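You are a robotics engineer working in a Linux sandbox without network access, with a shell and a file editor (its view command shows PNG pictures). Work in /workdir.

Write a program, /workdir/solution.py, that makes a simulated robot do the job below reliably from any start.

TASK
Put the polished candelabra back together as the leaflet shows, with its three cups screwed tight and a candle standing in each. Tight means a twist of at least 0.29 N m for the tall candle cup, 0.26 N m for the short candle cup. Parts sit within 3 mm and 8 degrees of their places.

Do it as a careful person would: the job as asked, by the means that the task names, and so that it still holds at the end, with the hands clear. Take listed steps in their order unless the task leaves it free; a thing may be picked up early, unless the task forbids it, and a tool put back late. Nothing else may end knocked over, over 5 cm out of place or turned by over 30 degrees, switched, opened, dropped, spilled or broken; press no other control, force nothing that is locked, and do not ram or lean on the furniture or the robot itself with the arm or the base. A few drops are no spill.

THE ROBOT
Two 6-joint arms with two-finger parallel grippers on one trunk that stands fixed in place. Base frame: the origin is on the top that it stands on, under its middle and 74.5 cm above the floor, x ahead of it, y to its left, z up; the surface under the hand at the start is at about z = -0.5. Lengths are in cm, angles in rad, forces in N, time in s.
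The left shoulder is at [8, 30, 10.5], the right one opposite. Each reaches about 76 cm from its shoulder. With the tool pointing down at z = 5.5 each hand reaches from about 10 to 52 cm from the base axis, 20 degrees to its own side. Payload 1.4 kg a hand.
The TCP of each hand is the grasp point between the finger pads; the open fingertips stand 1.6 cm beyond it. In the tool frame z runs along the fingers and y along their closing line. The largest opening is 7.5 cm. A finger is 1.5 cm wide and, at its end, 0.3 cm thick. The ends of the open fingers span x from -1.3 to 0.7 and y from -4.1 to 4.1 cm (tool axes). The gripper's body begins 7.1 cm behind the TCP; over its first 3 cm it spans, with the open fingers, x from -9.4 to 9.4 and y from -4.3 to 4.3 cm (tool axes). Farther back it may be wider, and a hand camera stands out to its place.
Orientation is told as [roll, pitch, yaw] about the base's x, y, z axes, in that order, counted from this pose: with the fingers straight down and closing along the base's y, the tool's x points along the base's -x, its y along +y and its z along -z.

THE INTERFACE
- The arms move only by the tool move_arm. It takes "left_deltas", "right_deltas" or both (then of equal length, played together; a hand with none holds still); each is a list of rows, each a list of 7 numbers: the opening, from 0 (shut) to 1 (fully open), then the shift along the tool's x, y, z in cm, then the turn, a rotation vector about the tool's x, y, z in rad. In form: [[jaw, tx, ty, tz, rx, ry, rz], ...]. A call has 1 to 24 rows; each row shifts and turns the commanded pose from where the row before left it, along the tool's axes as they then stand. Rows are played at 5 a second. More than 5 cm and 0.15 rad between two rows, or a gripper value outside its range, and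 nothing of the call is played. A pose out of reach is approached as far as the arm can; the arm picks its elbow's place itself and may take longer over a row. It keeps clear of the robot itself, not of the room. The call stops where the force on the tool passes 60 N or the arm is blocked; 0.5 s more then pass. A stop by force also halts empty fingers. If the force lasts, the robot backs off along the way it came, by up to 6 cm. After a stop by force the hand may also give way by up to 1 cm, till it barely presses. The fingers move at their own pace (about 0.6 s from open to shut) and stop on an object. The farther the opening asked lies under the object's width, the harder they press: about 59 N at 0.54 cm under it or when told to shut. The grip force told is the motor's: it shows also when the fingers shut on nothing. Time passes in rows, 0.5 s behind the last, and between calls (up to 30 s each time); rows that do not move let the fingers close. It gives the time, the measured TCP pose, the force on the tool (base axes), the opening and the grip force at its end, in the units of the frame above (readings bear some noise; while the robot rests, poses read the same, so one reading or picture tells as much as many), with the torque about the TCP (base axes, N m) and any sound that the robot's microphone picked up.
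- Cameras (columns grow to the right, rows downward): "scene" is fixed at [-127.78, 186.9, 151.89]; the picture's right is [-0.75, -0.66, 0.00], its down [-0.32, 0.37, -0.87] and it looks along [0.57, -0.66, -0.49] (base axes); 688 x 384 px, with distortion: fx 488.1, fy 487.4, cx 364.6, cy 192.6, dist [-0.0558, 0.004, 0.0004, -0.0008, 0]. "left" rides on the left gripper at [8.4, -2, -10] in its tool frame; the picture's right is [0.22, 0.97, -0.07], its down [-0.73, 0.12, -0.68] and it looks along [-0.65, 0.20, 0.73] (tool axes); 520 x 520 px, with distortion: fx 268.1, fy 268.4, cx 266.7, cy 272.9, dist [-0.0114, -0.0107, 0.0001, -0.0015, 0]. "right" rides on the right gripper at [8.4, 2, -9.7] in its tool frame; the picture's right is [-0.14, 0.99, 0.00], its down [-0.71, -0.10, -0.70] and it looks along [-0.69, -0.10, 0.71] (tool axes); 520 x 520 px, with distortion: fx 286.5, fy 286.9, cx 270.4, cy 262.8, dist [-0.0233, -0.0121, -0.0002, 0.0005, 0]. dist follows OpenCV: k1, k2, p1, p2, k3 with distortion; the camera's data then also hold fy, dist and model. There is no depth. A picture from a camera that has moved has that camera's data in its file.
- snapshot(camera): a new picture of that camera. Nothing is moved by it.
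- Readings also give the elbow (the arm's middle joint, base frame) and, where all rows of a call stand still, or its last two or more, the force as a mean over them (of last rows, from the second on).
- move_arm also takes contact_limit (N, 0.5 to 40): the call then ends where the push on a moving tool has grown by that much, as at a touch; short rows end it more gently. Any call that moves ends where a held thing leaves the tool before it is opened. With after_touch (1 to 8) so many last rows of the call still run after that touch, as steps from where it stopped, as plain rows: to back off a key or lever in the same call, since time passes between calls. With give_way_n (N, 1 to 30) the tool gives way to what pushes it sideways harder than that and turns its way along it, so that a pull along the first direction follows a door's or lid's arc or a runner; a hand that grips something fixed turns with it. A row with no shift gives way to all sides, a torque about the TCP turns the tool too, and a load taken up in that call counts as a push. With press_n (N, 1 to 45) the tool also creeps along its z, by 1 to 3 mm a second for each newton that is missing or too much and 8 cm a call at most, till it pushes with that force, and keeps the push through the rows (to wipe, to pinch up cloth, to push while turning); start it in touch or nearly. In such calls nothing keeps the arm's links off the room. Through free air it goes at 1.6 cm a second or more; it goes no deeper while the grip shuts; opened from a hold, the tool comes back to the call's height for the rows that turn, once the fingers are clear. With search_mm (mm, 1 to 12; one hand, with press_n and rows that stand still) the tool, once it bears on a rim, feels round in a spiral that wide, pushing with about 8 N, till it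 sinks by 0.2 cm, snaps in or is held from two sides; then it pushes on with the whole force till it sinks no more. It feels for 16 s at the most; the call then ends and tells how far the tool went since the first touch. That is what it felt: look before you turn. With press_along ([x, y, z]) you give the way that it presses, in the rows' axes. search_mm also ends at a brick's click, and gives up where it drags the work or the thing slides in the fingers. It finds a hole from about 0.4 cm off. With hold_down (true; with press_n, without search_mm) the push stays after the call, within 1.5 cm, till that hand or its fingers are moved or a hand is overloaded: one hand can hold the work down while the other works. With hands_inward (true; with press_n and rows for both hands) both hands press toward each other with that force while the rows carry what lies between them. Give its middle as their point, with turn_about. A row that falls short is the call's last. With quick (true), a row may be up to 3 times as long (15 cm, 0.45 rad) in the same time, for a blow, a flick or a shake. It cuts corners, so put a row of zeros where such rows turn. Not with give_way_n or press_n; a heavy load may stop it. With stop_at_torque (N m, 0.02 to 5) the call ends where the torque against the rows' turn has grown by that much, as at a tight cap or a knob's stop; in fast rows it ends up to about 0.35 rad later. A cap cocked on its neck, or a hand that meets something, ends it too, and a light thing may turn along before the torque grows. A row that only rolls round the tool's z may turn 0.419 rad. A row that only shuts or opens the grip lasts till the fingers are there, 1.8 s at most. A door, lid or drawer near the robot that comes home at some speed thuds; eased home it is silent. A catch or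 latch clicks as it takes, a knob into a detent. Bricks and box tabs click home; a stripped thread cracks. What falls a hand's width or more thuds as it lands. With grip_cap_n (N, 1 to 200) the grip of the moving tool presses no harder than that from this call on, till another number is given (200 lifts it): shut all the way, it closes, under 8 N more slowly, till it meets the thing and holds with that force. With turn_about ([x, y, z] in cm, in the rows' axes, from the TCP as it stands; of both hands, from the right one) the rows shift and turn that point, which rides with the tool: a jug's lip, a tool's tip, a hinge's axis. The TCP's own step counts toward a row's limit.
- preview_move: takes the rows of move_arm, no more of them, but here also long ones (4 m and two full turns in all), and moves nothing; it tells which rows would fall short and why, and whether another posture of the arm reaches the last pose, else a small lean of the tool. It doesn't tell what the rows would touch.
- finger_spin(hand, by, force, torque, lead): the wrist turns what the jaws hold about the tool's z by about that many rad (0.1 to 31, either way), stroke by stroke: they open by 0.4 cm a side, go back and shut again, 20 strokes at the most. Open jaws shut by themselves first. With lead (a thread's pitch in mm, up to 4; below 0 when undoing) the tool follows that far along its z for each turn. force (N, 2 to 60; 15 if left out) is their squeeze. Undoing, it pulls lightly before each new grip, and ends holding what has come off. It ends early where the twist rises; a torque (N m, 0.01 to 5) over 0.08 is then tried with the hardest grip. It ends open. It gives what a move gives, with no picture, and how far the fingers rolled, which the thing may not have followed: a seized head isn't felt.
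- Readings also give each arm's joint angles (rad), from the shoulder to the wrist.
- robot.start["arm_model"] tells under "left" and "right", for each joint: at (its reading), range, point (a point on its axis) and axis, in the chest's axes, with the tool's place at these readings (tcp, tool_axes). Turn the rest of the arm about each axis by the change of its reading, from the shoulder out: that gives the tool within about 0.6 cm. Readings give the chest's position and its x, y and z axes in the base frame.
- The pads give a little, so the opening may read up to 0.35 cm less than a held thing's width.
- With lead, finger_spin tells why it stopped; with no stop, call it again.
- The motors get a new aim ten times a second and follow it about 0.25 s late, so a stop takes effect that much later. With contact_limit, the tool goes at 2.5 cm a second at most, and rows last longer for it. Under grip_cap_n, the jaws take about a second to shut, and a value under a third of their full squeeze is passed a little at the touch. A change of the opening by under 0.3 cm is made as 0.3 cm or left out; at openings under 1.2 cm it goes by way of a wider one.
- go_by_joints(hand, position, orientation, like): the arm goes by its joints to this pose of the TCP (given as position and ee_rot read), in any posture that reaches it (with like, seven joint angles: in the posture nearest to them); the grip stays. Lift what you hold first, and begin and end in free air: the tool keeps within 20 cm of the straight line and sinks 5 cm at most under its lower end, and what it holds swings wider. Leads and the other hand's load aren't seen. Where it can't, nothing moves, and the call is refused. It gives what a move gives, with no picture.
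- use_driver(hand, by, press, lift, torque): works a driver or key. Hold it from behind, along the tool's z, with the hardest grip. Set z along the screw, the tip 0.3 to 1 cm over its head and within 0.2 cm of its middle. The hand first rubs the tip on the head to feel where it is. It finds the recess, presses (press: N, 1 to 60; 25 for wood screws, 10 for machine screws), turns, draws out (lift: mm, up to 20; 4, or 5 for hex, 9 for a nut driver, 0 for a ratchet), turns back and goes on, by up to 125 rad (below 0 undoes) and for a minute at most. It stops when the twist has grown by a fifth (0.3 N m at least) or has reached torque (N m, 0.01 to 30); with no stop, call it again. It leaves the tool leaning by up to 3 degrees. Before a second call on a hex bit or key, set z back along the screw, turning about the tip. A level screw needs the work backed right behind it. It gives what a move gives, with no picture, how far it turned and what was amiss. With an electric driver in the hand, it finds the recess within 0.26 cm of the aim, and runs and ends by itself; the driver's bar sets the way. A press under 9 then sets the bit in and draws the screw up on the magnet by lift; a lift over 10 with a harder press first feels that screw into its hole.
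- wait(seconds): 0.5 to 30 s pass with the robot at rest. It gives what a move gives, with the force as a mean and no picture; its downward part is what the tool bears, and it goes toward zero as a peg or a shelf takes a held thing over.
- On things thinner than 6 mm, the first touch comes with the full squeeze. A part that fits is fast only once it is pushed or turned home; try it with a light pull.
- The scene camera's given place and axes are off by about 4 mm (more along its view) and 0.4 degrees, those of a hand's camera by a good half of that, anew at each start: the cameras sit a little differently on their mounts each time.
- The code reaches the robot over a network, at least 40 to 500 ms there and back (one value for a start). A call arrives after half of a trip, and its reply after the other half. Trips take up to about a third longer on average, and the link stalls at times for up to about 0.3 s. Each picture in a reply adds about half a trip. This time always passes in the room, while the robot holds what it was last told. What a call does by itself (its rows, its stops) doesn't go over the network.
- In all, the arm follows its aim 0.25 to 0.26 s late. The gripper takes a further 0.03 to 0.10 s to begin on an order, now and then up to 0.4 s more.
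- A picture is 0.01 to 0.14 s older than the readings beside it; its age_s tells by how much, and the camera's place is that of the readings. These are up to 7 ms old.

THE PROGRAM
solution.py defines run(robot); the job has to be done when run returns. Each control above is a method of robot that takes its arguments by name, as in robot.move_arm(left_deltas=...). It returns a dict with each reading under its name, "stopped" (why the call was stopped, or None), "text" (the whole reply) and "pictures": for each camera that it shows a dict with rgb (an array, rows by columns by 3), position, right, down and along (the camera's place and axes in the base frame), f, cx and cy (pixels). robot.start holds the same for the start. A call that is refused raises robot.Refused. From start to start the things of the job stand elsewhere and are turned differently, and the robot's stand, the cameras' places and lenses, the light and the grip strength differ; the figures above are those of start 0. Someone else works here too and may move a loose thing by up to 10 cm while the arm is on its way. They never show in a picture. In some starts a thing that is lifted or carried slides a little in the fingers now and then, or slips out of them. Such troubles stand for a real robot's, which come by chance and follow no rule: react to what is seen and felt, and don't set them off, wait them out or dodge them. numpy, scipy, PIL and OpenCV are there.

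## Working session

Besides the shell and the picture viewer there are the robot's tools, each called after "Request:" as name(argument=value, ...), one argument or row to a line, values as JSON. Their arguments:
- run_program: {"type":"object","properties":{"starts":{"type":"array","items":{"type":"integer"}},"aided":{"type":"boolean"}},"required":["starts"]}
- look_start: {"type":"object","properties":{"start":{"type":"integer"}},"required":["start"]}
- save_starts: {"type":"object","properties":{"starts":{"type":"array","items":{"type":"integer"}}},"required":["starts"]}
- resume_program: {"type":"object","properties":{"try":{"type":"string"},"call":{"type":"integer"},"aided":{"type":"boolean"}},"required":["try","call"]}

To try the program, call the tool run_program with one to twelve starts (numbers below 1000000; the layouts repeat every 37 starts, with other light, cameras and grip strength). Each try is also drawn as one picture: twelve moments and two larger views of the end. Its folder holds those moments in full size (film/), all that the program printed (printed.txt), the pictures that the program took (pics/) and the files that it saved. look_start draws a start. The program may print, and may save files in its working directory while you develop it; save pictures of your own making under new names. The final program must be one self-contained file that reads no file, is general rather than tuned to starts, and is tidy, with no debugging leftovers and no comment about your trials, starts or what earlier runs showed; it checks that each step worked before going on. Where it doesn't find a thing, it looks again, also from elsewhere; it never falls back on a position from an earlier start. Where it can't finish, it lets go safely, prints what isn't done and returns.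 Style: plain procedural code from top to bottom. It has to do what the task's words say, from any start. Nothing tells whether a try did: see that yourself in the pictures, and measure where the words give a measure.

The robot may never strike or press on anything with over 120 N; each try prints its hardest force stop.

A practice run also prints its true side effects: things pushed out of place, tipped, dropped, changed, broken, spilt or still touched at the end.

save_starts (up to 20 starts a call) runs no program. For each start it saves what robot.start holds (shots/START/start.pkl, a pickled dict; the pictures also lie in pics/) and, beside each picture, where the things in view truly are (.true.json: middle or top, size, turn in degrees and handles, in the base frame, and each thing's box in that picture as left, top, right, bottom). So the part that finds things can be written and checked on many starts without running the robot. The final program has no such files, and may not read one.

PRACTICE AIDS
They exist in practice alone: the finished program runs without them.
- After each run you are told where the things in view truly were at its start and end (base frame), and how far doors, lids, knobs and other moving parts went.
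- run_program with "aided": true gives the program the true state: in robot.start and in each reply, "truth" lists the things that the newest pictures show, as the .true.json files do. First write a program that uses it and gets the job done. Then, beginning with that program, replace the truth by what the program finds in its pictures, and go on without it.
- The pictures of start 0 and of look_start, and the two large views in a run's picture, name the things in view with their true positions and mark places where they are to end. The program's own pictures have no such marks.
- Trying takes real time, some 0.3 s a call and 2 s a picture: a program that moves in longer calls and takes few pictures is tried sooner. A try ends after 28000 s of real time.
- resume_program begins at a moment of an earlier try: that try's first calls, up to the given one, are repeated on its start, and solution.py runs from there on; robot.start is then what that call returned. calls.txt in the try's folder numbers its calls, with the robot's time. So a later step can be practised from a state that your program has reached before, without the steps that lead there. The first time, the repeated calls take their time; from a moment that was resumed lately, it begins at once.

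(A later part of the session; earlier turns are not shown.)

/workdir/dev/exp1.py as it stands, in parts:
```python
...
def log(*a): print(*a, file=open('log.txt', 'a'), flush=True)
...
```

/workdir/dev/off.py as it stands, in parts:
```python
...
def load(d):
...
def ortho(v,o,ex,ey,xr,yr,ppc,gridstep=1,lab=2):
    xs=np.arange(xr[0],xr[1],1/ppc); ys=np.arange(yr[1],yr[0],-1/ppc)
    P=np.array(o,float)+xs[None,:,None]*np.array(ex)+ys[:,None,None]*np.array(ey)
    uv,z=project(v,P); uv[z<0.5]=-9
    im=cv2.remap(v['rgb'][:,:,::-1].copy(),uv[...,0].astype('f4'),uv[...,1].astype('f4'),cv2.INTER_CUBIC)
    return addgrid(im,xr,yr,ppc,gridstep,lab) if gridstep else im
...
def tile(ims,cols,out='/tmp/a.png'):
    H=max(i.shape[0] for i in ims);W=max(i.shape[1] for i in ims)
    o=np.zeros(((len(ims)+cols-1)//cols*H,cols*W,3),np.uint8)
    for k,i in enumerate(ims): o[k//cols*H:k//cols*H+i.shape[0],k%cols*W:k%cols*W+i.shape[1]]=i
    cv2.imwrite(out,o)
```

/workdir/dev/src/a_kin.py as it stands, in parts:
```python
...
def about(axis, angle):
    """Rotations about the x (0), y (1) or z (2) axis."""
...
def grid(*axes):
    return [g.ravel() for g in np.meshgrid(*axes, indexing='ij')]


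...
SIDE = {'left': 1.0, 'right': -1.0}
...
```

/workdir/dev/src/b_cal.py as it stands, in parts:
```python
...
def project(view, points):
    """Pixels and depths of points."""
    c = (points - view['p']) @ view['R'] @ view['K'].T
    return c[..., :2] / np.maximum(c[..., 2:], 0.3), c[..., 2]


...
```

View /tmp/a.png

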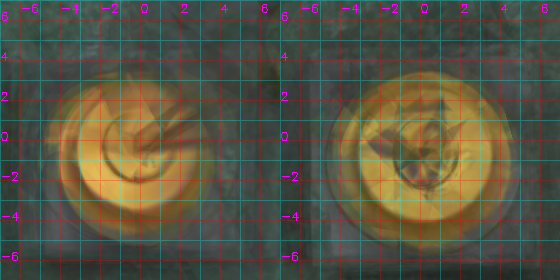

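Request:
run_program(
  starts=[0,1,2,3,4,7,8,9,10,11],
  aided=true,
)

```text
start 0: the program ran to its end; ended at 63 s after 36 calls; force stops 0; side effects: none; picture: runs/007_start0/film.png
truly, at the start (base frame, cm): turned stem middle [19.9, 1.2, 3.2], turned -64.0 degrees; scrolled arm middle [48.1, 20.7, 1.5], turned -94.0 degrees; short striped candle middle [41.3, -16.0, 6.0], turned -115.0 degrees; drip pan middle [30.3, 27.2, 0.9], turned 72.0 degrees; short striped candle middle [41.1, -21.1, 6.0], turned -28.0 degrees; drip pan middle [46.5, -10.6, 0.9], turned 120.0 degrees; short striped candle middle [40.8, -26.3, 6.0], turned -98.0 degrees; tall candle cup middle [19.8, -22.2, 2.9], turned -26.0 degrees; short candle cup middle [28.5, -32.5, 0.9], turned 149.0 degrees; green project board middle [32.9, 3.3, 1.1], turned -93.0 degrees; candelabra foot middle [32.9, 3.3, 5.9], turned -93.0 degrees; candelabra leaflet middle [60.9, 1.9, 12.8], turned -93.0 degrees; yellow t-shirt middle [20.2, -54.2, 1.7], its own corners (two of the hem, then the upper outer ends) [[15.1, -56.3, -0.2], [20.7, -53.6, -0.3], [23.2, -60.5, -0.4], [16.4, -42.5, -0.3]], the middle of its top edge [25.0, -50.9, -0.3], 22% lying open
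truly, at the end (base frame, cm): turned stem middle [19.9, 1.2, 3.2], turned -64.0 degrees; scrolled arm middle [48.1, 20.7, 1.5], turned -94.0 degrees; short striped candle middle [41.3, -16.0, 6.0], turned -115.0 degrees; drip pan middle [30.3, 27.2, 0.9], turned 72.0 degrees; short striped candle middle [41.1, -21.1, 6.0], turned -28.0 degrees; drip pan middle [46.5, -10.6, 0.9], turned 120.0 degrees; short striped candle middle [40.8, -26.3, 6.0], turned -98.0 degrees; tall candle cup middle [19.8, -22.2, 2.9], turned -26.0 degrees; short candle cup middle [15.1, 24.2, 0.9], turned -20.0 degrees; short candle cup middle [28.5, -32.5, 0.9], turned 149.0 degrees; yellow t-shirt middle [20.2, -54.2, 1.7], its own corners (two of the hem, then the upper outer ends) [[15.1, -56.3, -0.2], [20.7, -53.6, -0.3], [23.2, -60.5, -0.4], [16.4, -42.5, -0.3]], the middle of its top edge [25.0, -50.9, -0.3], 22% lying open; candelabra foot middle [32.9, 3.3, 5.9], turned -93.0 degrees; green project board middle [32.9, 3.3, 1.1], turned -93.0 degrees; tumbler middle [29.9, 75.5, 21.6], turned 177.0 degrees

start 1: the program ran to its end; ended at 64 s after 36 calls; force stops 0; side effects: none; picture: runs/007_start1/film.png
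truly, at the start (base frame, cm): turned stem middle [13.3, 3.0, 2.4], turned -30.0 degrees; scrolled arm middle [42.1, 18.7, 1.5], turned 91.0 degrees; short striped candle middle [45.4, -19.0, 6.2], turned 138.0 degrees; drip pan middle [33.7, 14.6, 0.9], turned -55.0 degrees; short striped candle middle [45.8, -24.4, 6.2], turned 138.0 degrees; drip pan middle [42.5, -10.3, 0.9], turned 161.0 degrees; short striped candle middle [46.3, -29.7, 6.2], turned -164.0 degrees; tall candle cup middle [29.3, -33.1, 3.0], turned -105.0 degrees; short candle cup middle [17.3, 23.4, 1.7], turned -10.0 degrees; short candle cup middle [13.2, -21.6, 0.9], turned 37.0 degrees; green project board middle [33.9, -0.5, 1.1], turned -85.0 degrees; candelabra foot middle [33.9, -0.5, 6.0], turned -85.0 degrees; yellow t-shirt middle [29.3, -59.2, 1.7], its own corners (two of the hem, then the upper outer ends) [[24.5, -62.0, -0.2], [29.7, -58.6, -0.4], [33.2, -65.1, -0.4], [23.9, -48.2, -0.4]], the middle of its top edge [33.6, -55.3, -0.3], 22% lying open; candelabra leaflet middle [62.2, 2.5, 12.7], turned -85.0 degrees
truly, at the end (base frame, cm): turned stem middle [13.3, 3.0, 2.4], turned -30.0 degrees; scrolled arm middle [42.1, 18.7, 1.5], turned 91.0 degrees; short striped candle middle [45.4, -19.0, 6.2], turned 138.0 degrees; drip pan middle [33.7, 14.6, 0.9], turned -55.0 degrees; short striped candle middle [45.8, -24.4, 6.2], turned 138.0 degrees; drip pan middle [42.5, -10.3, 0.9], turned 161.0 degrees; short striped candle middle [46.3, -29.7, 6.2], turned -164.0 degrees; tall candle cup middle [29.3, -33.1, 3.0], turned -105.0 degrees; short candle cup middle [17.3, 23.4, 1.7], turned -10.0 degrees; short candle cup middle [13.2, -21.6, 0.9], turned 37.0 degrees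; yellow t-shirt middle [29.3, -59.2, 1.7], its own corners (two of the hem, then the upper outer ends) [[24.5, -62.0, -0.2], [29.7, -58.6, -0.4], [33.2, -65.1, -0.4], [23.9, -48.2, -0.4]], the middle of its top edge [33.6, -55.3, -0.3], 22% lying open; candelabra foot middle [33.9, -0.5, 6.0], turned -85.0 degrees; green project board middle [33.9, -0.5, 1.1], turned -85.0 degrees

start 2: the program ran to its end; ended at 60 s after 36 calls; force stops 0; side effects: none; picture: runs/007_start2/film.png
truly, at the start (base frame, cm): turned stem middle [10.2, 7.8, 2.5], turned -57.0 degrees; scrolled arm middle [42.3, 31.9, 1.6], turned 106.0 degrees; short striped candle middle [45.1, -6.9, 6.3], turned -5.0 degrees; drip pan middle [31.2, 32.1, 1.0], turned 2.0 degrees; short striped candle middle [45.8, -12.3, 6.3], turned -87.0 degrees; drip pan middle [36.7, -1.0, 1.0], turned 167.0 degrees; short striped candle middle [46.6, -17.6, 6.3], turned -101.0 degrees; tall candle cup middle [14.4, -4.7, 2.2], turned -77.0 degrees; short candle cup middle [32.0, -22.2, 1.8], turned 153.0 degrees; candelabra foot middle [32.5, 11.2, 6.2], turned -82.0 degrees; yellow t-shirt middle [31.0, -47.6, 1.7], its own corners (two of the hem, then the upper outer ends) [[26.3, -50.6, -0.2], [31.3, -47.0, -0.3], [35.1, -53.3, -0.4], [25.0, -36.8, -0.3]], the middle of its top edge [35.0, -43.5, -0.3], 22% lying open; green project board middle [32.5, 11.2, 1.1], turned -82.0 degrees; candelabra leaflet middle [61.3, 14.9, 12.8], turned -81.0 degrees
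truly, at the end (base frame, cm): turned stem middle [10.2, 7.8, 2.5], turned -57.0 degrees; scrolled arm middle [42.3, 31.9, 1.6], turned 106.0 degrees; short striped candle middle [45.1, -6.9, 6.3], turned -5.0 degrees; drip pan middle [31.2, 32.1, 1.0], turned 2.0 degrees; short striped candle middle [45.8, -12.3, 6.3], turned -87.0 degrees; drip pan middle [36.7, -1.0, 1.0], turned 167.0 degrees; short striped candle middle [46.6, -17.6, 6.3], turned -101.0 degrees; tall candle cup middle [14.4, -4.7, 2.2], turned -77.0 degrees; short candle cup middle [26.0, 23.3, 1.8], turned 155.0 degrees; short candle cup middle [32.0, -22.2, 1.8], turned 153.0 degrees; yellow t-shirt middle [31.0, -47.6, 1.7], its own corners (two of the hem, then the upper outer ends) [[26.3, -50.6, -0.2], [31.3, -47.0, -0.3], [35.1, -53.3, -0.4], [25.0, -36.8, -0.3]], the middle of its top edge [35.0, -43.5, -0.3], 22% lying open; candelabra foot middle [32.5, 11.2, 6.2], turned -82.0 degrees; green project board middle [32.5, 11.2, 1.1], turned -82.0 degrees; candelabra leaflet middle [61.3, 14.9, 12.8], turned -81.0 degrees

start 3: the program ran to its end; ended at 58 s after 36 calls; force stops 0; side effects: none; picture: runs/007_start3/film.png
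truly, at the start (base frame, cm): turned stem middle [24.1, 3.0, 3.4], turned -160.0 degrees; scrolled arm middle [48.3, 18.3, 1.6], turned -133.0 degrees; short striped candle middle [41.2, -19.0, 6.3], turned 74.0 degrees; drip pan middle [34.1, -8.5, 1.0], turned 7.0 degrees; short striped candle middle [40.3, -24.3, 6.3], turned 56.0 degrees; drip pan middle [49.3, 0.1, 1.0], turned -115.0 degrees; short striped candle middle [39.5, -29.7, 6.3], turned 50.0 degrees; tall candle cup middle [20.9, -25.1, 3.1], turned 68.0 degrees; short candle cup middle [24.3, 32.1, 1.8], turned 72.0 degrees; short candle cup middle [10.7, -16.4, 1.0], turned -45.0 degrees; candelabra leaflet middle [60.8, -14.8, 12.8], turned -99.0 degrees; candelabra foot middle [34.7, 1.8, 6.2], turned -99.0 degrees; green project board middle [34.7, 1.8, 1.2], turned -99.0 degrees; yellow t-shirt middle [15.6, -53.8, 1.7], its own corners (two of the hem, then the upper outer ends) [[10.3, -55.3, -0.1], [16.1, -53.3, -0.3], [17.9, -60.5, -0.3], [13.2, -41.8, -0.3]], the middle of its top edge [20.7, -51.1, -0.3], 22% lying open; tumbler middle [40.0, 73.9, 21.3], turned 171.0 degrees
truly, at the end (base frame, cm): turned stem middle [24.1, 3.0, 3.4], turned -160.0 degrees; scrolled arm middle [48.3, 18.3, 1.6], turned -133.0 degrees; short striped candle middle [41.2, -19.0, 6.3], turned 74.0 degrees; drip pan middle [34.1, -8.5, 1.0], turned 7.0 degrees; short striped candle middle [40.3, -24.3, 6.3], turned 56.0 degrees; drip pan middle [49.3, 0.1, 1.0], turned -115.0 degrees; short striped candle middle [39.5, -29.7, 6.3], turned 50.0 degrees; short candle cup middle [24.3, 32.1, 1.8], turned 72.0 degrees; yellow t-shirt middle [15.6, -53.8, 1.7], its own corners (two of the hem, then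 the upper outer ends) [[10.3, -55.3, -0.1], [16.1, -53.3, -0.3], [17.9, -60.5, -0.3], [13.2, -41.8, -0.3]], the middle of its top edge [20.7, -51.1, -0.3], 22% lying open; candelabra foot middle [34.7, 1.8, 6.2], turned -99.0 degrees; green project board middle [34.7, 1.8, 1.2], turned -99.0 degrees; candelabra leaflet middle [60.8, -14.8, 12.8], turned -99.0 degrees; tumbler middle [40.0, 73.9, 21.3], turned 171.0 degrees

start 4: the program ran to its end; ended at 62 s after 36 calls; force stops 0; side effects: none; picture: runs/007_start4/film.png
truly, at the start (base frame, cm): turned stem middle [12.7, 20.7, 1.1], turned 87.0 degrees; scrolled arm middle [48.8, 30.5, 1.5], turned -87.0 degrees; short striped candle middle [44.2, -10.3, 6.0], turned 140.0 degrees; drip pan middle [31.8, 22.5, 0.9], turned -110.0 degrees; short striped candle middle [44.0, -15.5, 6.0], turned 112.0 degrees; drip pan middle [35.9, -6.6, 0.9], turned 16.0 degrees; short striped candle middle [43.8, -20.6, 6.0], turned 127.0 degrees; tall candle cup middle [21.1, -5.1, 2.9], turned -67.0 degrees; short candle cup middle [21.0, 37.9, 1.7], turned -161.0 degrees; short candle cup middle [22.1, -21.8, 1.7], turned -162.0 degrees; candelabra foot middle [35.5, 8.7, 5.8], turned -92.0 degrees; green project board middle [35.5, 8.7, 1.0], turned -92.0 degrees; yellow t-shirt middle [23.6, -48.9, 1.7], its own corners (two of the hem, then the upper outer ends) [[18.5, -51.1, -0.2], [24.0, -48.4, -0.3], [26.6, -55.2, -0.4], [19.6, -37.3, -0.4]], the middle of its top edge [28.3, -45.6, -0.3], 22% lying open; candelabra leaflet middle [63.5, 7.7, 12.8], turned -92.0 degrees
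truly, at the end (base frame, cm): turned stem middle [12.7, 20.7, 1.1], turned 87.0 degrees; scrolled arm middle [48.8, 30.5, 1.5], turned -87.0 degrees; short striped candle middle [44.2, -10.3, 6.0], turned 140.0 degrees; drip pan middle [31.8, 22.5, 0.9], turned -110.0 degrees; short striped candle middle [44.0, -15.5, 6.0], turned 112.0 degrees; drip pan middle [35.9, -6.6, 0.9], turned 16.0 degrees; short striped candle middle [43.8, -20.6, 6.0], turned 127.0 degrees; tall candle cup middle [21.1, -5.1, 2.9], turned -67.0 degrees; short candle cup middle [21.0, 37.9, 1.7], turned -161.0 degrees; short candle cup middle [22.1, -21.8, 1.7], turned -162.0 degrees; yellow t-shirt middle [23.6, -48.9, 1.7], its own corners (two of the hem, then the upper outer ends) [[18.5, -51.1, -0.2], [24.0, -48.4, -0.3], [26.6, -55.2, -0.4], [19.6, -37.3, -0.4]], the middle of its top edge [28.3, -45.6, -0.3], 22% lying open; candelabra foot middle [35.5, 8.7, 5.8], turned -92.0 degrees; green project board middle [35.5, 8.7, 1.0], turned -92.0 degrees

start 7: the program ran to its end; ended at 57 s after 36 calls; force stops 0; side effects: none; picture: runs/007_start7/film.png
truly, at the start (base frame, cm): turned stem middle [17.6, -14.1, 3.0], turned 48.0 degrees; scrolled arm middle [36.8, 16.7, 1.2], turned -74.0 degrees; short striped candle middle [44.1, -23.0, 5.9], turned 87.0 degrees; drip pan middle [28.2, 20.9, 0.6], turned 70.0 degrees; short striped candle middle [44.5, -28.4, 5.9], turned 67.0 degrees; drip pan middle [42.5, 0.0, 0.6], turned 133.0 degrees; short striped candle middle [45.0, -33.8, 5.9], turned -125.0 degrees; tall candle cup middle [11.5, -3.4, 1.3], turned 147.0 degrees; short candle cup middle [16.9, 13.6, 1.4], turned -41.0 degrees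; short candle cup middle [19.8, -30.2, 1.4], turned 172.0 degrees; green project board middle [32.5, -4.3, 0.7], turned -85.0 degrees; candelabra foot middle [32.5, -4.3, 5.8], turned -85.0 degrees; candelabra leaflet middle [60.5, -0.3, 12.4], turned -85.0 degrees; yellow t-shirt middle [27.9, -62.9, 1.3], its own corners (two of the hem, then the upper outer ends) [[23.1, -65.7, -0.6], [28.2, -62.3, -0.7], [31.7, -68.8, -0.8], [22.5, -51.9, -0.7]], the middle of its top edge [32.1, -59.0, -0.7], 22% lying open
truly, at the end (base frame, cm): turned stem middle [17.6, -14.1, 3.0], turned 48.0 degrees; scrolled arm middle [36.8, 16.7, 1.2], turned -74.0 degrees; short striped candle middle [44.1, -23.0, 5.9], turned 87.0 degrees; drip pan middle [28.2, 20.9, 0.6], turned 70.0 degrees; short striped candle middle [44.5, -28.4, 5.9], turned 67.0 degrees; drip pan middle [42.5, 0.0, 0.6], turned 133.0 degrees; short striped candle middle [45.0, -33.8, 5.9], turned -125.0 degrees; tall candle cup middle [11.5, -3.4, 1.3], turned 147.0 degrees; short candle cup middle [16.9, 13.6, 1.4], turned -41.0 degrees; short candle cup middle [19.8, -30.2, 1.4], turned 172.0 degrees; candelabra foot middle [32.5, -4.3, 5.8], turned -85.0 degrees; green project board middle [32.5, -4.3, 0.7], turned -85.0 degrees; yellow t-shirt middle [27.9, -62.9, 1.3], its own corners (two of the hem, then the upper outer ends) [[23.1, -65.7, -0.6], [28.2, -62.3, -0.7], [31.7, -68.8, -0.8], [22.5, -51.9, -0.7]], the middle of its top edge [32.1, -59.0, -0.7], 22% lying open; tumbler middle [20.3, 72.9, 21.1], turned 152.0 degrees

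start 8: the program ran to its end; ended at 56 s after 36 calls; force stops 0; side effects: none; picture: runs/007_start8/film.png
truly, at the start (base frame, cm): turned stem middle [20.9, 4.7, 3.1], turned 75.0 degrees; scrolled arm middle [42.3, 19.6, 1.4], turned 90.0 degrees; short striped candle middle [47.5, -22.3, 6.0], turned 15.0 degrees; drip pan middle [35.4, 18.1, 0.8], turned -153.0 degrees; short striped candle middle [48.0, -27.6, 6.0], turned -59.0 degrees; drip pan middle [47.7, 1.0, 0.8], turned 72.0 degrees; short striped candle middle [48.4, -32.9, 6.0], turned -39.0 degrees; tall candle cup middle [12.3, -1.4, 2.0], turned 31.0 degrees; short candle cup middle [16.3, 19.7, 1.0], turned 139.0 degrees; short candle cup middle [28.0, -10.6, 1.6], turned -57.0 degrees; green project board middle [36.3, -3.9, 1.0], turned -85.0 degrees; candelabra foot middle [36.3, -3.9, 5.9], turned -85.0 degrees; tumbler middle [25.5, 60.6, 21.4], turned 167.0 degrees; yellow t-shirt middle [31.4, -62.6, 1.6], its own corners (two of the hem, then the upper outer ends) [[26.6, -65.3, -0.3], [31.7, -62.0, -0.5], [35.2, -68.5, -0.5], [26.1, -51.5, -0.5]], the middle of its top edge [35.6, -58.7, -0.4], 22% lying open; candelabra leaflet middle [64.7, -0.8, 12.6], turned -83.0 degrees; citrus press middle [42.4, 73.2, 30.4], turned -136.0 degrees
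truly, at the end (base frame, cm): turned stem middle [20.9, 4.7, 3.1], turned 75.0 degrees; scrolled arm middle [42.3, 19.6, 1.4], turned 90.0 degrees; short striped candle middle [47.5, -22.3, 6.0], turned 15.0 degrees; drip pan middle [35.4, 18.1, 0.8], turned -153.0 degrees; short striped candle middle [48.0, -27.6, 6.0], turned -59.0 degrees; drip pan middle [47.7, 1.0, 0.8], turned 72.0 degrees; short striped candle middle [48.4, -32.9, 6.0], turned -39.0 degrees; short candle cup middle [28.0, -10.6, 1.6], turned -57.0 degrees; tumbler middle [25.5, 60.6, 21.4], turned 167.0 degrees; candelabra foot middle [36.3, -3.9, 5.9], turned -85.0 degrees; green project board middle [36.3, -3.9, 1.0], turned -85.0 degrees; yellow t-shirt middle [31.4, -62.6, 1.6], its own corners (two of the hem, then the upper outer ends) [[26.6, -65.3, -0.3], [31.7, -62.0, -0.5], [35.2, -68.5, -0.5], [26.1, -51.5, -0.5]], the middle of its top edge [35.6, -58.7, -0.4], 22% lying open; citrus press middle [42.4, 73.2, 30.4], turned -136.0 degrees

start 9: the program ran to its end; ended at 58 s after 36 calls; force stops 0; side effects: none; picture: runs/007_start9/film.png
truly, at the start (base frame, cm): turned stem middle [20.9, 1.0, 2.7], turned -151.0 degrees; scrolled arm middle [48.0, 23.7, 1.1], turned -87.0 degrees; short striped candle middle [43.3, -17.0, 5.5], turned -69.0 degrees; drip pan middle [48.3, -2.4, 0.5], turned -112.0 degrees; short striped candle middle [42.8, -22.1, 5.5], turned 172.0 degrees; drip pan middle [34.2, -11.0, 0.5], turned 36.0 degrees; short striped candle middle [42.3, -27.1, 5.5], turned -73.0 degrees; tall candle cup middle [18.5, -21.9, 2.5], turned 117.0 degrees; short candle cup middle [26.8, 30.4, 1.3], turned -64.0 degrees; short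 candle cup middle [24.6, 11.9, 1.3], turned -130.0 degrees; candelabra foot middle [36.0, 2.3, 5.4], turned -96.0 degrees; green project board middle [36.0, 2.3, 0.7], turned -96.0 degrees; yellow t-shirt middle [20.3, -54.4, 1.3], its own corners (two of the hem, then the upper outer ends) [[15.0, -56.2, -0.6], [20.7, -53.8, -0.7], [22.9, -60.9, -0.8], [17.1, -42.5, -0.7]], the middle of its top edge [25.2, -51.4, -0.7], 22% lying open; candelabra leaflet middle [64.0, -0.6, 12.4], turned -96.0 degrees
truly, at the end (base frame, cm): turned stem middle [20.9, 1.0, 2.7], turned -151.0 degrees; scrolled arm middle [48.0, 23.7, 1.1], turned -87.0 degrees; short striped candle middle [43.3, -17.0, 5.5], turned -69.0 degrees; drip pan middle [48.3, -2.4, 0.5], turned -112.0 degrees; short striped candle middle [42.8, -22.1, 5.5], turned 172.0 degrees; drip pan middle [34.2, -11.0, 0.5], turned 36.0 degrees; short striped candle middle [42.3, -27.1, 5.5], turned -73.0 degrees; tall candle cup middle [18.5, -21.9, 2.5], turned 117.0 degrees; short candle cup middle [26.8, 30.4, 1.3], turned -64.0 degrees; short candle cup middle [24.6, 11.9, 1.3], turned -130.0 degrees; yellow t-shirt middle [20.3, -54.4, 1.3], its own corners (two of the hem, then the upper outer ends) [[15.0, -56.2, -0.6], [20.7, -53.8, -0.7], [22.9, -60.9, -0.8], [17.1, -42.5, -0.7]], the middle of its top edge [25.2, -51.4, -0.7], 22% lying open; candelabra foot middle [36.0, 2.3, 5.4], turned -96.0 degrees; green project board middle [36.0, 2.3, 0.7], turned -96.0 degrees; tumbler middle [37.0, 74.6, 21.1], turned 174.0 degrees

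start 10: the program ran to its end; ended at 57 s after 36 calls; force stops 0; side effects: none; picture: runs/007_start10/film.png
truly, at the start (base frame, cm): turned stem middle [16.7, -9.9, 2.0], turned -162.0 degrees; scrolled arm middle [32.9, 11.8, 1.1], turned 158.0 degrees; short striped candle middle [45.3, -18.4, 5.7], turned -30.0 degrees; drip pan middle [28.1, 25.6, 0.6], turned 8.0 degrees; short striped candle middle [45.9, -23.7, 5.7], turned -167.0 degrees; drip pan middle [35.3, -11.4, 0.6], turned -172.0 degrees; short striped candle middle [46.5, -28.9, 5.7], turned 20.0 degrees; tall candle cup middle [23.1, -18.6, 2.6], turned 160.0 degrees; short candle cup middle [13.1, 6.5, 0.5], turned 101.0 degrees; green project board middle [33.6, -0.5, 0.7], turned -83.0 degrees; candelabra foot middle [33.6, -0.5, 5.6], turned -83.0 degrees; candelabra leaflet middle [61.4, 5.7, 12.4], turned -84.0 degrees; yellow t-shirt middle [30.5, -59.3, 1.3], its own corners (two of the hem, then the upper outer ends) [[25.7, -62.2, -0.6], [30.8, -58.7, -0.7], [34.4, -65.1, -0.8], [24.8, -48.4, -0.7]], the middle of its top edge [34.6, -55.3, -0.7], 22% lying open
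truly, at the end (base frame, cm): turned stem middle [16.7, -9.9, 2.0], turned -162.0 degrees; scrolled arm middle [32.9, 11.8, 1.1], turned 158.0 degrees; short striped candle middle [45.3, -18.4, 5.7], turned -30.0 degrees; drip pan middle [28.1, 25.6, 0.6], turned 8.0 degrees; short striped candle middle [45.9, -23.7, 5.7], turned -167.0 degrees; drip pan middle [35.3, -11.4, 0.6], turned -172.0 degrees; short striped candle middle [46.5, -28.9, 5.7], turned 20.0 degrees; short candle cup middle [12.6, 18.9, 0.5], turned 19.0 degrees; yellow t-shirt middle [30.5, -59.3, 1.3], its own corners (two of the hem, then the upper outer ends) [[25.7, -62.2, -0.6], [30.8, -58.7, -0.7], [34.4, -65.1, -0.8], [24.8, -48.4, -0.7]], the middle of its top edge [34.6, -55.3, -0.7], 22% lying open; tumbler middle [18.9, 70.3, 21.1], turned -173.0 degrees; candelabra foot middle [33.6, -0.5, 5.6], turned -83.0 degrees; green project board middle [33.6, -0.5, 0.7], turned -83.0 degrees

start 11: the program ran to its end; ended at 66 s after 36 calls; force stops 0; side effects: none; picture: runs/007_start11/film.png
truly, at the start (base frame, cm): turned stem middle [13.3, 14.9, 2.5], turned -176.0 degrees; scrolled arm middle [42.2, 23.5, 1.6], turned 79.0 degrees; short striped candle middle [41.5, -15.0, 6.4], turned -160.0 degrees; drip pan middle [31.0, 31.1, 1.1], turned -37.0 degrees; short striped candle middle [41.2, -20.4, 6.4], turned -20.0 degrees; drip pan middle [43.6, -1.6, 1.1], turned -30.0 degrees; short striped candle middle [40.9, -25.9, 6.4], turned -104.0 degrees; tall candle cup middle [10.3, -9.4, 1.8], turned 90.0 degrees; short candle cup middle [22.4, 23.3, 1.9], turned -15.0 degrees; short candle cup middle [11.1, -16.7, 1.0], turned 139.0 degrees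; candelabra foot middle [32.5, 5.2, 6.2], turned -93.0 degrees; green project board middle [32.5, 5.2, 1.2], turned -93.0 degrees; candelabra leaflet middle [60.6, 3.9, 12.8], turned -93.0 degrees; yellow t-shirt middle [19.9, -52.3, 1.8], its own corners (two of the hem, then the upper outer ends) [[14.8, -54.3, -0.1], [20.4, -51.7, -0.3], [22.9, -58.6, -0.3], [16.1, -40.5, -0.3]], the middle of its top edge [24.7, -49.0, -0.2], 22% lying open
truly, at the end (base frame, cm): turned stem middle [13.3, 14.9, 2.5], turned -176.0 degrees; scrolled arm middle [42.2, 23.5, 1.6], turned 79.0 degrees; short striped candle middle [41.5, -15.0, 6.4], turned -160.0 degrees; drip pan middle [31.0, 31.1, 1.1], turned -37.0 degrees; short striped candle middle [41.2, -20.4, 6.4], turned -20.0 degrees; drip pan middle [43.6, -1.6, 1.1], turned -30.0 degrees; short striped candle middle [40.9, -25.9, 6.4], turned -104.0 degrees; tall candle cup middle [10.3, -9.4, 1.8], turned 90.0 degrees; short candle cup middle [22.4, 23.3, 1.9], turned -15.0 degrees; short candle cup middle [11.1, -16.7, 1.0], turned 139.0 degrees; yellow t-shirt middle [19.9, -52.3, 1.8], its own corners (two of the hem, then the upper outer ends) [[14.8, -54.3, -0.1], [20.4, -51.7, -0.3], [22.9, -58.6, -0.3], [16.1, -40.5, -0.3]], the middle of its top edge [24.7, -49.0, -0.2], 22% lying open; candelabra foot middle [32.5, 5.2, 6.2], turned -93.0 degrees; green project board middle [32.5, 5.2, 1.2], turned -93.0 degrees
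```

```bash
cd /workdir; grep cal runs/007_*/log.txt; mkdir -p data; for d in runs/007_start* runs/006_start*; do s=${d##*start}; mkdir -p data/$s; cp $d/shots.pkl data/$s/; done
cat > /tmp/t.py <<'E'
exec(open('dev/off.py').read())
ims=[]
for d in range(12):
    V,T=load(f'data/{d}')
    st=np.array([ortho(v,[0,0,1],[0,-1,0],[1,0,0],(-50,50),(0,60),5,0) for v in V[:16]]).astype('f4')
    st[st.max(3)==0]=np.nan
    ims.append(np.nan_to_num(np.nanpercentile(st,65,axis=0)).astype('u1'))
tile(ims,3)
E
python3 /tmp/t.py 2>/dev/null
```

```text
runs/007_start0/log.txt:cal 0.10013317904493652 8.061888878000001
runs/007_start1/log.txt:cal 0.1173191711522965 10.425678082
runs/007_start10/log.txt:cal 0.1293633793263712 10.167421788
runs/007_start11/log.txt:cal 0.122692163966469 7.2094312700000005
runs/007_start2/log.txt:cal 0.12954726238217745 9.691213424
runs/007_start3/log.txt:cal 0.11772878630589256 9.596564289
runs/007_start4/log.txt:cal 0.13145226582257308 9.485266838
runs/007_start7/log.txt:cal 0.12068312428944566 7.996138989
runs/007_start8/log.txt:cal 0.13113752651753438 9.824201984
runs/007_start9/log.txt:cal 0.13889722061833254 11.612683047
```

View /tmp/a.png

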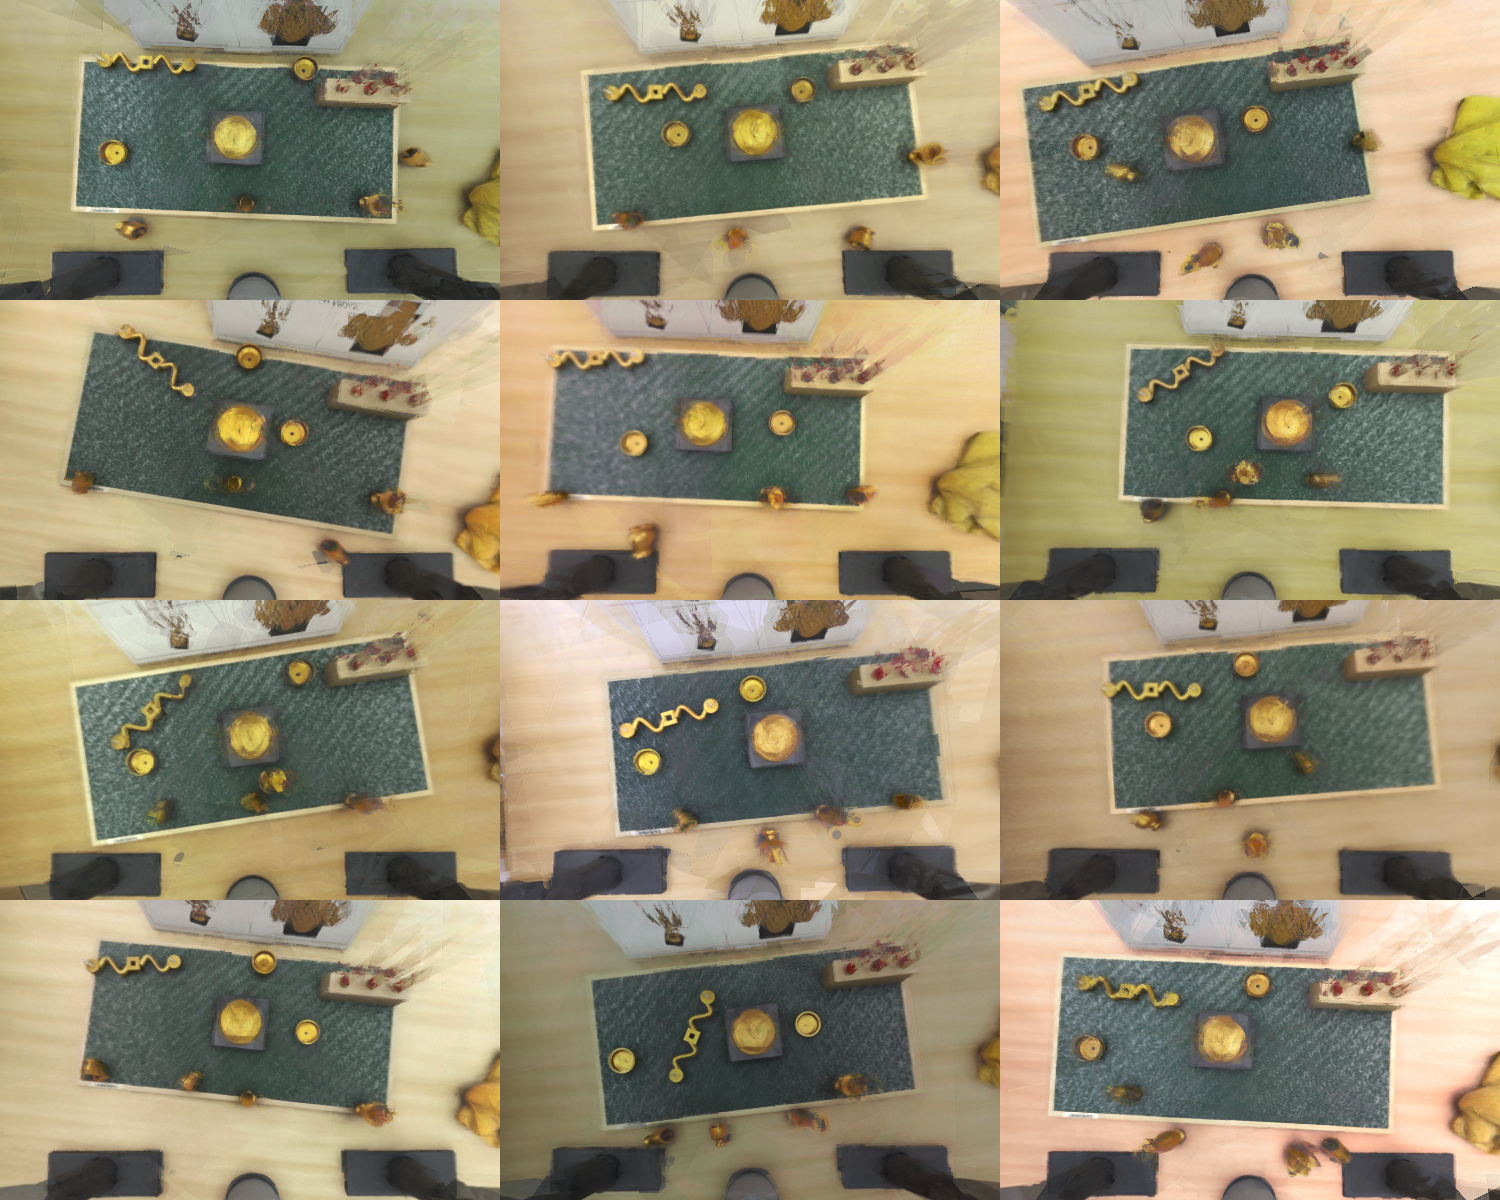

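```bash
cd /workdir
cat > /tmp/t.py <<'E'
exec(open('dev/off.py').read())
ims=[]
for d in range(12):
    V,T=load(f'data/{d}')
    f=[t for t in T if 'foot' in t['name']][0]; Rb=about(2,np.radians(f['yaw'])); o=np.array([*f['centre'][:2],f['foot_top_z'][0]])
    gx,gy=grid(np.arange(-42,43,1.),np.arange(-24,14,1.)); L=np.c_[gx,gy,0*gx]; P=L@Rb.T+o
    mat=(abs(gx)<30)&(abs(gy)<13); tab=((abs(gx)>36)|(gy<-18))&(P[:,0]>11)
    out=''
    for h in SIDE:
        rs=[]
        for v in V[:16]:
            if v['hand']!=h: continue
            uv,z=project(v,P); ok=(z>1)&(uv.min(1)>0)&(uv[:,0]<519)&(uv[:,1]<220); c=np.log(v['rgb'][uv[ok,1].astype(int),uv[ok,0].astype(int)]+1.)
            g=np.log(v['rgb'][450:510,230:290].reshape(-1,3).mean(0))
            F=lambda c:np.array([c[1],c[0]-c[1],c[2]-c[1]])
            rs.append(np.r_[F(np.median(c[tab[ok]],0)) if tab[ok].sum()>30 else [np.nan]*3,F(np.median(c[mat[ok]],0)) if mat[ok].sum()>100 else [np.nan]*3,F(g)])
        out+=f'{np.nanmean(rs,0)} ' + (f'sd {np.nanstd(rs,0)}' if h=='right' and d<3 else '')
    print(d,out)
    if d in(2,4,5,8,10,11):
        v=V[14 if d!=4 else 6]; im=cv2.GaussianBlur(v['rgb'].astype('f4'),(0,0),.6)+3
        s=np.log((im[...,0]+im[...,1])/2/im[...,2])
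        ims.append(np.hstack([v['rgb'][::-1,::-1,::-1][230:],cv2.applyColorMap(np.clip(s*160,0,255).astype('u1'),cv2.COLORMAP_TURBO)[::-1,::-1][230:]]))
tile([cv2.resize(i,None,fx=.75,fy=.75,interpolation=cv2.INTER_AREA) for i in ims],2)
E
python3 /tmp/t.py 2>/dev/null
```

```text
0 [ 5.06  0.02 -0.34  4.43 -0.28 -0.13  3.73 -0.08  0.01] [ 5.13  0.06 -0.35  4.61 -0.24 -0.09  3.93 -0.05  0.05] sd [0.05 0.01 0.04 0.1  0.04 0.02 0.16 0.02 0.02]
1 [ 5.26  0.1  -0.28  4.7  -0.17 -0.19  3.92 -0.   -0.08] [ 5.13  0.12 -0.24  4.58 -0.2  -0.17  3.91 -0.02 -0.02] sd [0.07 0.01 0.03 0.07 0.03 0.03 0.16 0.01 0.02]
2 [ 5.28  0.12 -0.19  4.41 -0.25 -0.08  3.94 -0.03  0.04] [ 5.26  0.19 -0.24  4.51 -0.14 -0.11  3.91  0.01  0.01] sd [0.05 0.02 0.03 0.11 0.03 0.01 0.15 0.01 0.02]
3 [ 5.27  0.13 -0.25  4.36 -0.13 -0.13  3.96  0.02 -0.01] [ 5.28  0.06 -0.26  4.43 -0.17 -0.12  4.07 -0.05 -0.02] 
4 [ 5.26  0.16 -0.43  4.63 -0.24 -0.2   3.9  -0.01 -0.08] [ 5.16  0.22 -0.26  4.64 -0.05 -0.03  3.77  0.09  0.06] 
5 [ 5.23  0.05 -0.43  4.64 -0.18 -0.13  3.87 -0.01 -0.  ] [ 5.17  0.04 -0.36  4.52 -0.21 -0.11  3.91 -0.02  0.01] 
6 [ 5.05  0.16 -0.41  4.45 -0.17 -0.14  3.81 -0.02 -0.01] [ 5.24  0.09 -0.42  4.68 -0.17 -0.16  4.02 -0.04 -0.05] 
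7 [ 5.19  0.14 -0.25  4.41 -0.17 -0.09  3.92  0.01  0.03] [ 5.34  0.12 -0.16  4.51 -0.18  0.03  4.13  0.01  0.12] 
8 [ 5.13  0.15 -0.3   4.54 -0.16 -0.17  3.89  0.02 -0.02] [ 5.1   0.14 -0.22  4.46 -0.16 -0.11  3.96  0.04  0.04] 
9 [ 5.35  0.04 -0.22  4.5  -0.19 -0.13  3.81 -0.05  0.01] [ 5.32  0.1  -0.2   4.52 -0.1  -0.1   3.86  0.03  0.01] 
10 [ 4.9   0.15 -0.22  4.2  -0.09 -0.05  3.63  0.06  0.04] [ 4.91  0.02 -0.28  4.19 -0.23 -0.07  3.67 -0.07  0.03] 
11 [ 5.39  0.15 -0.15  4.64 -0.11 -0.05  4.    0.06  0.05] [ 5.27  0.18 -0.15  4.58 -0.19 -0.06  3.91 -0.04  0.09] 
```

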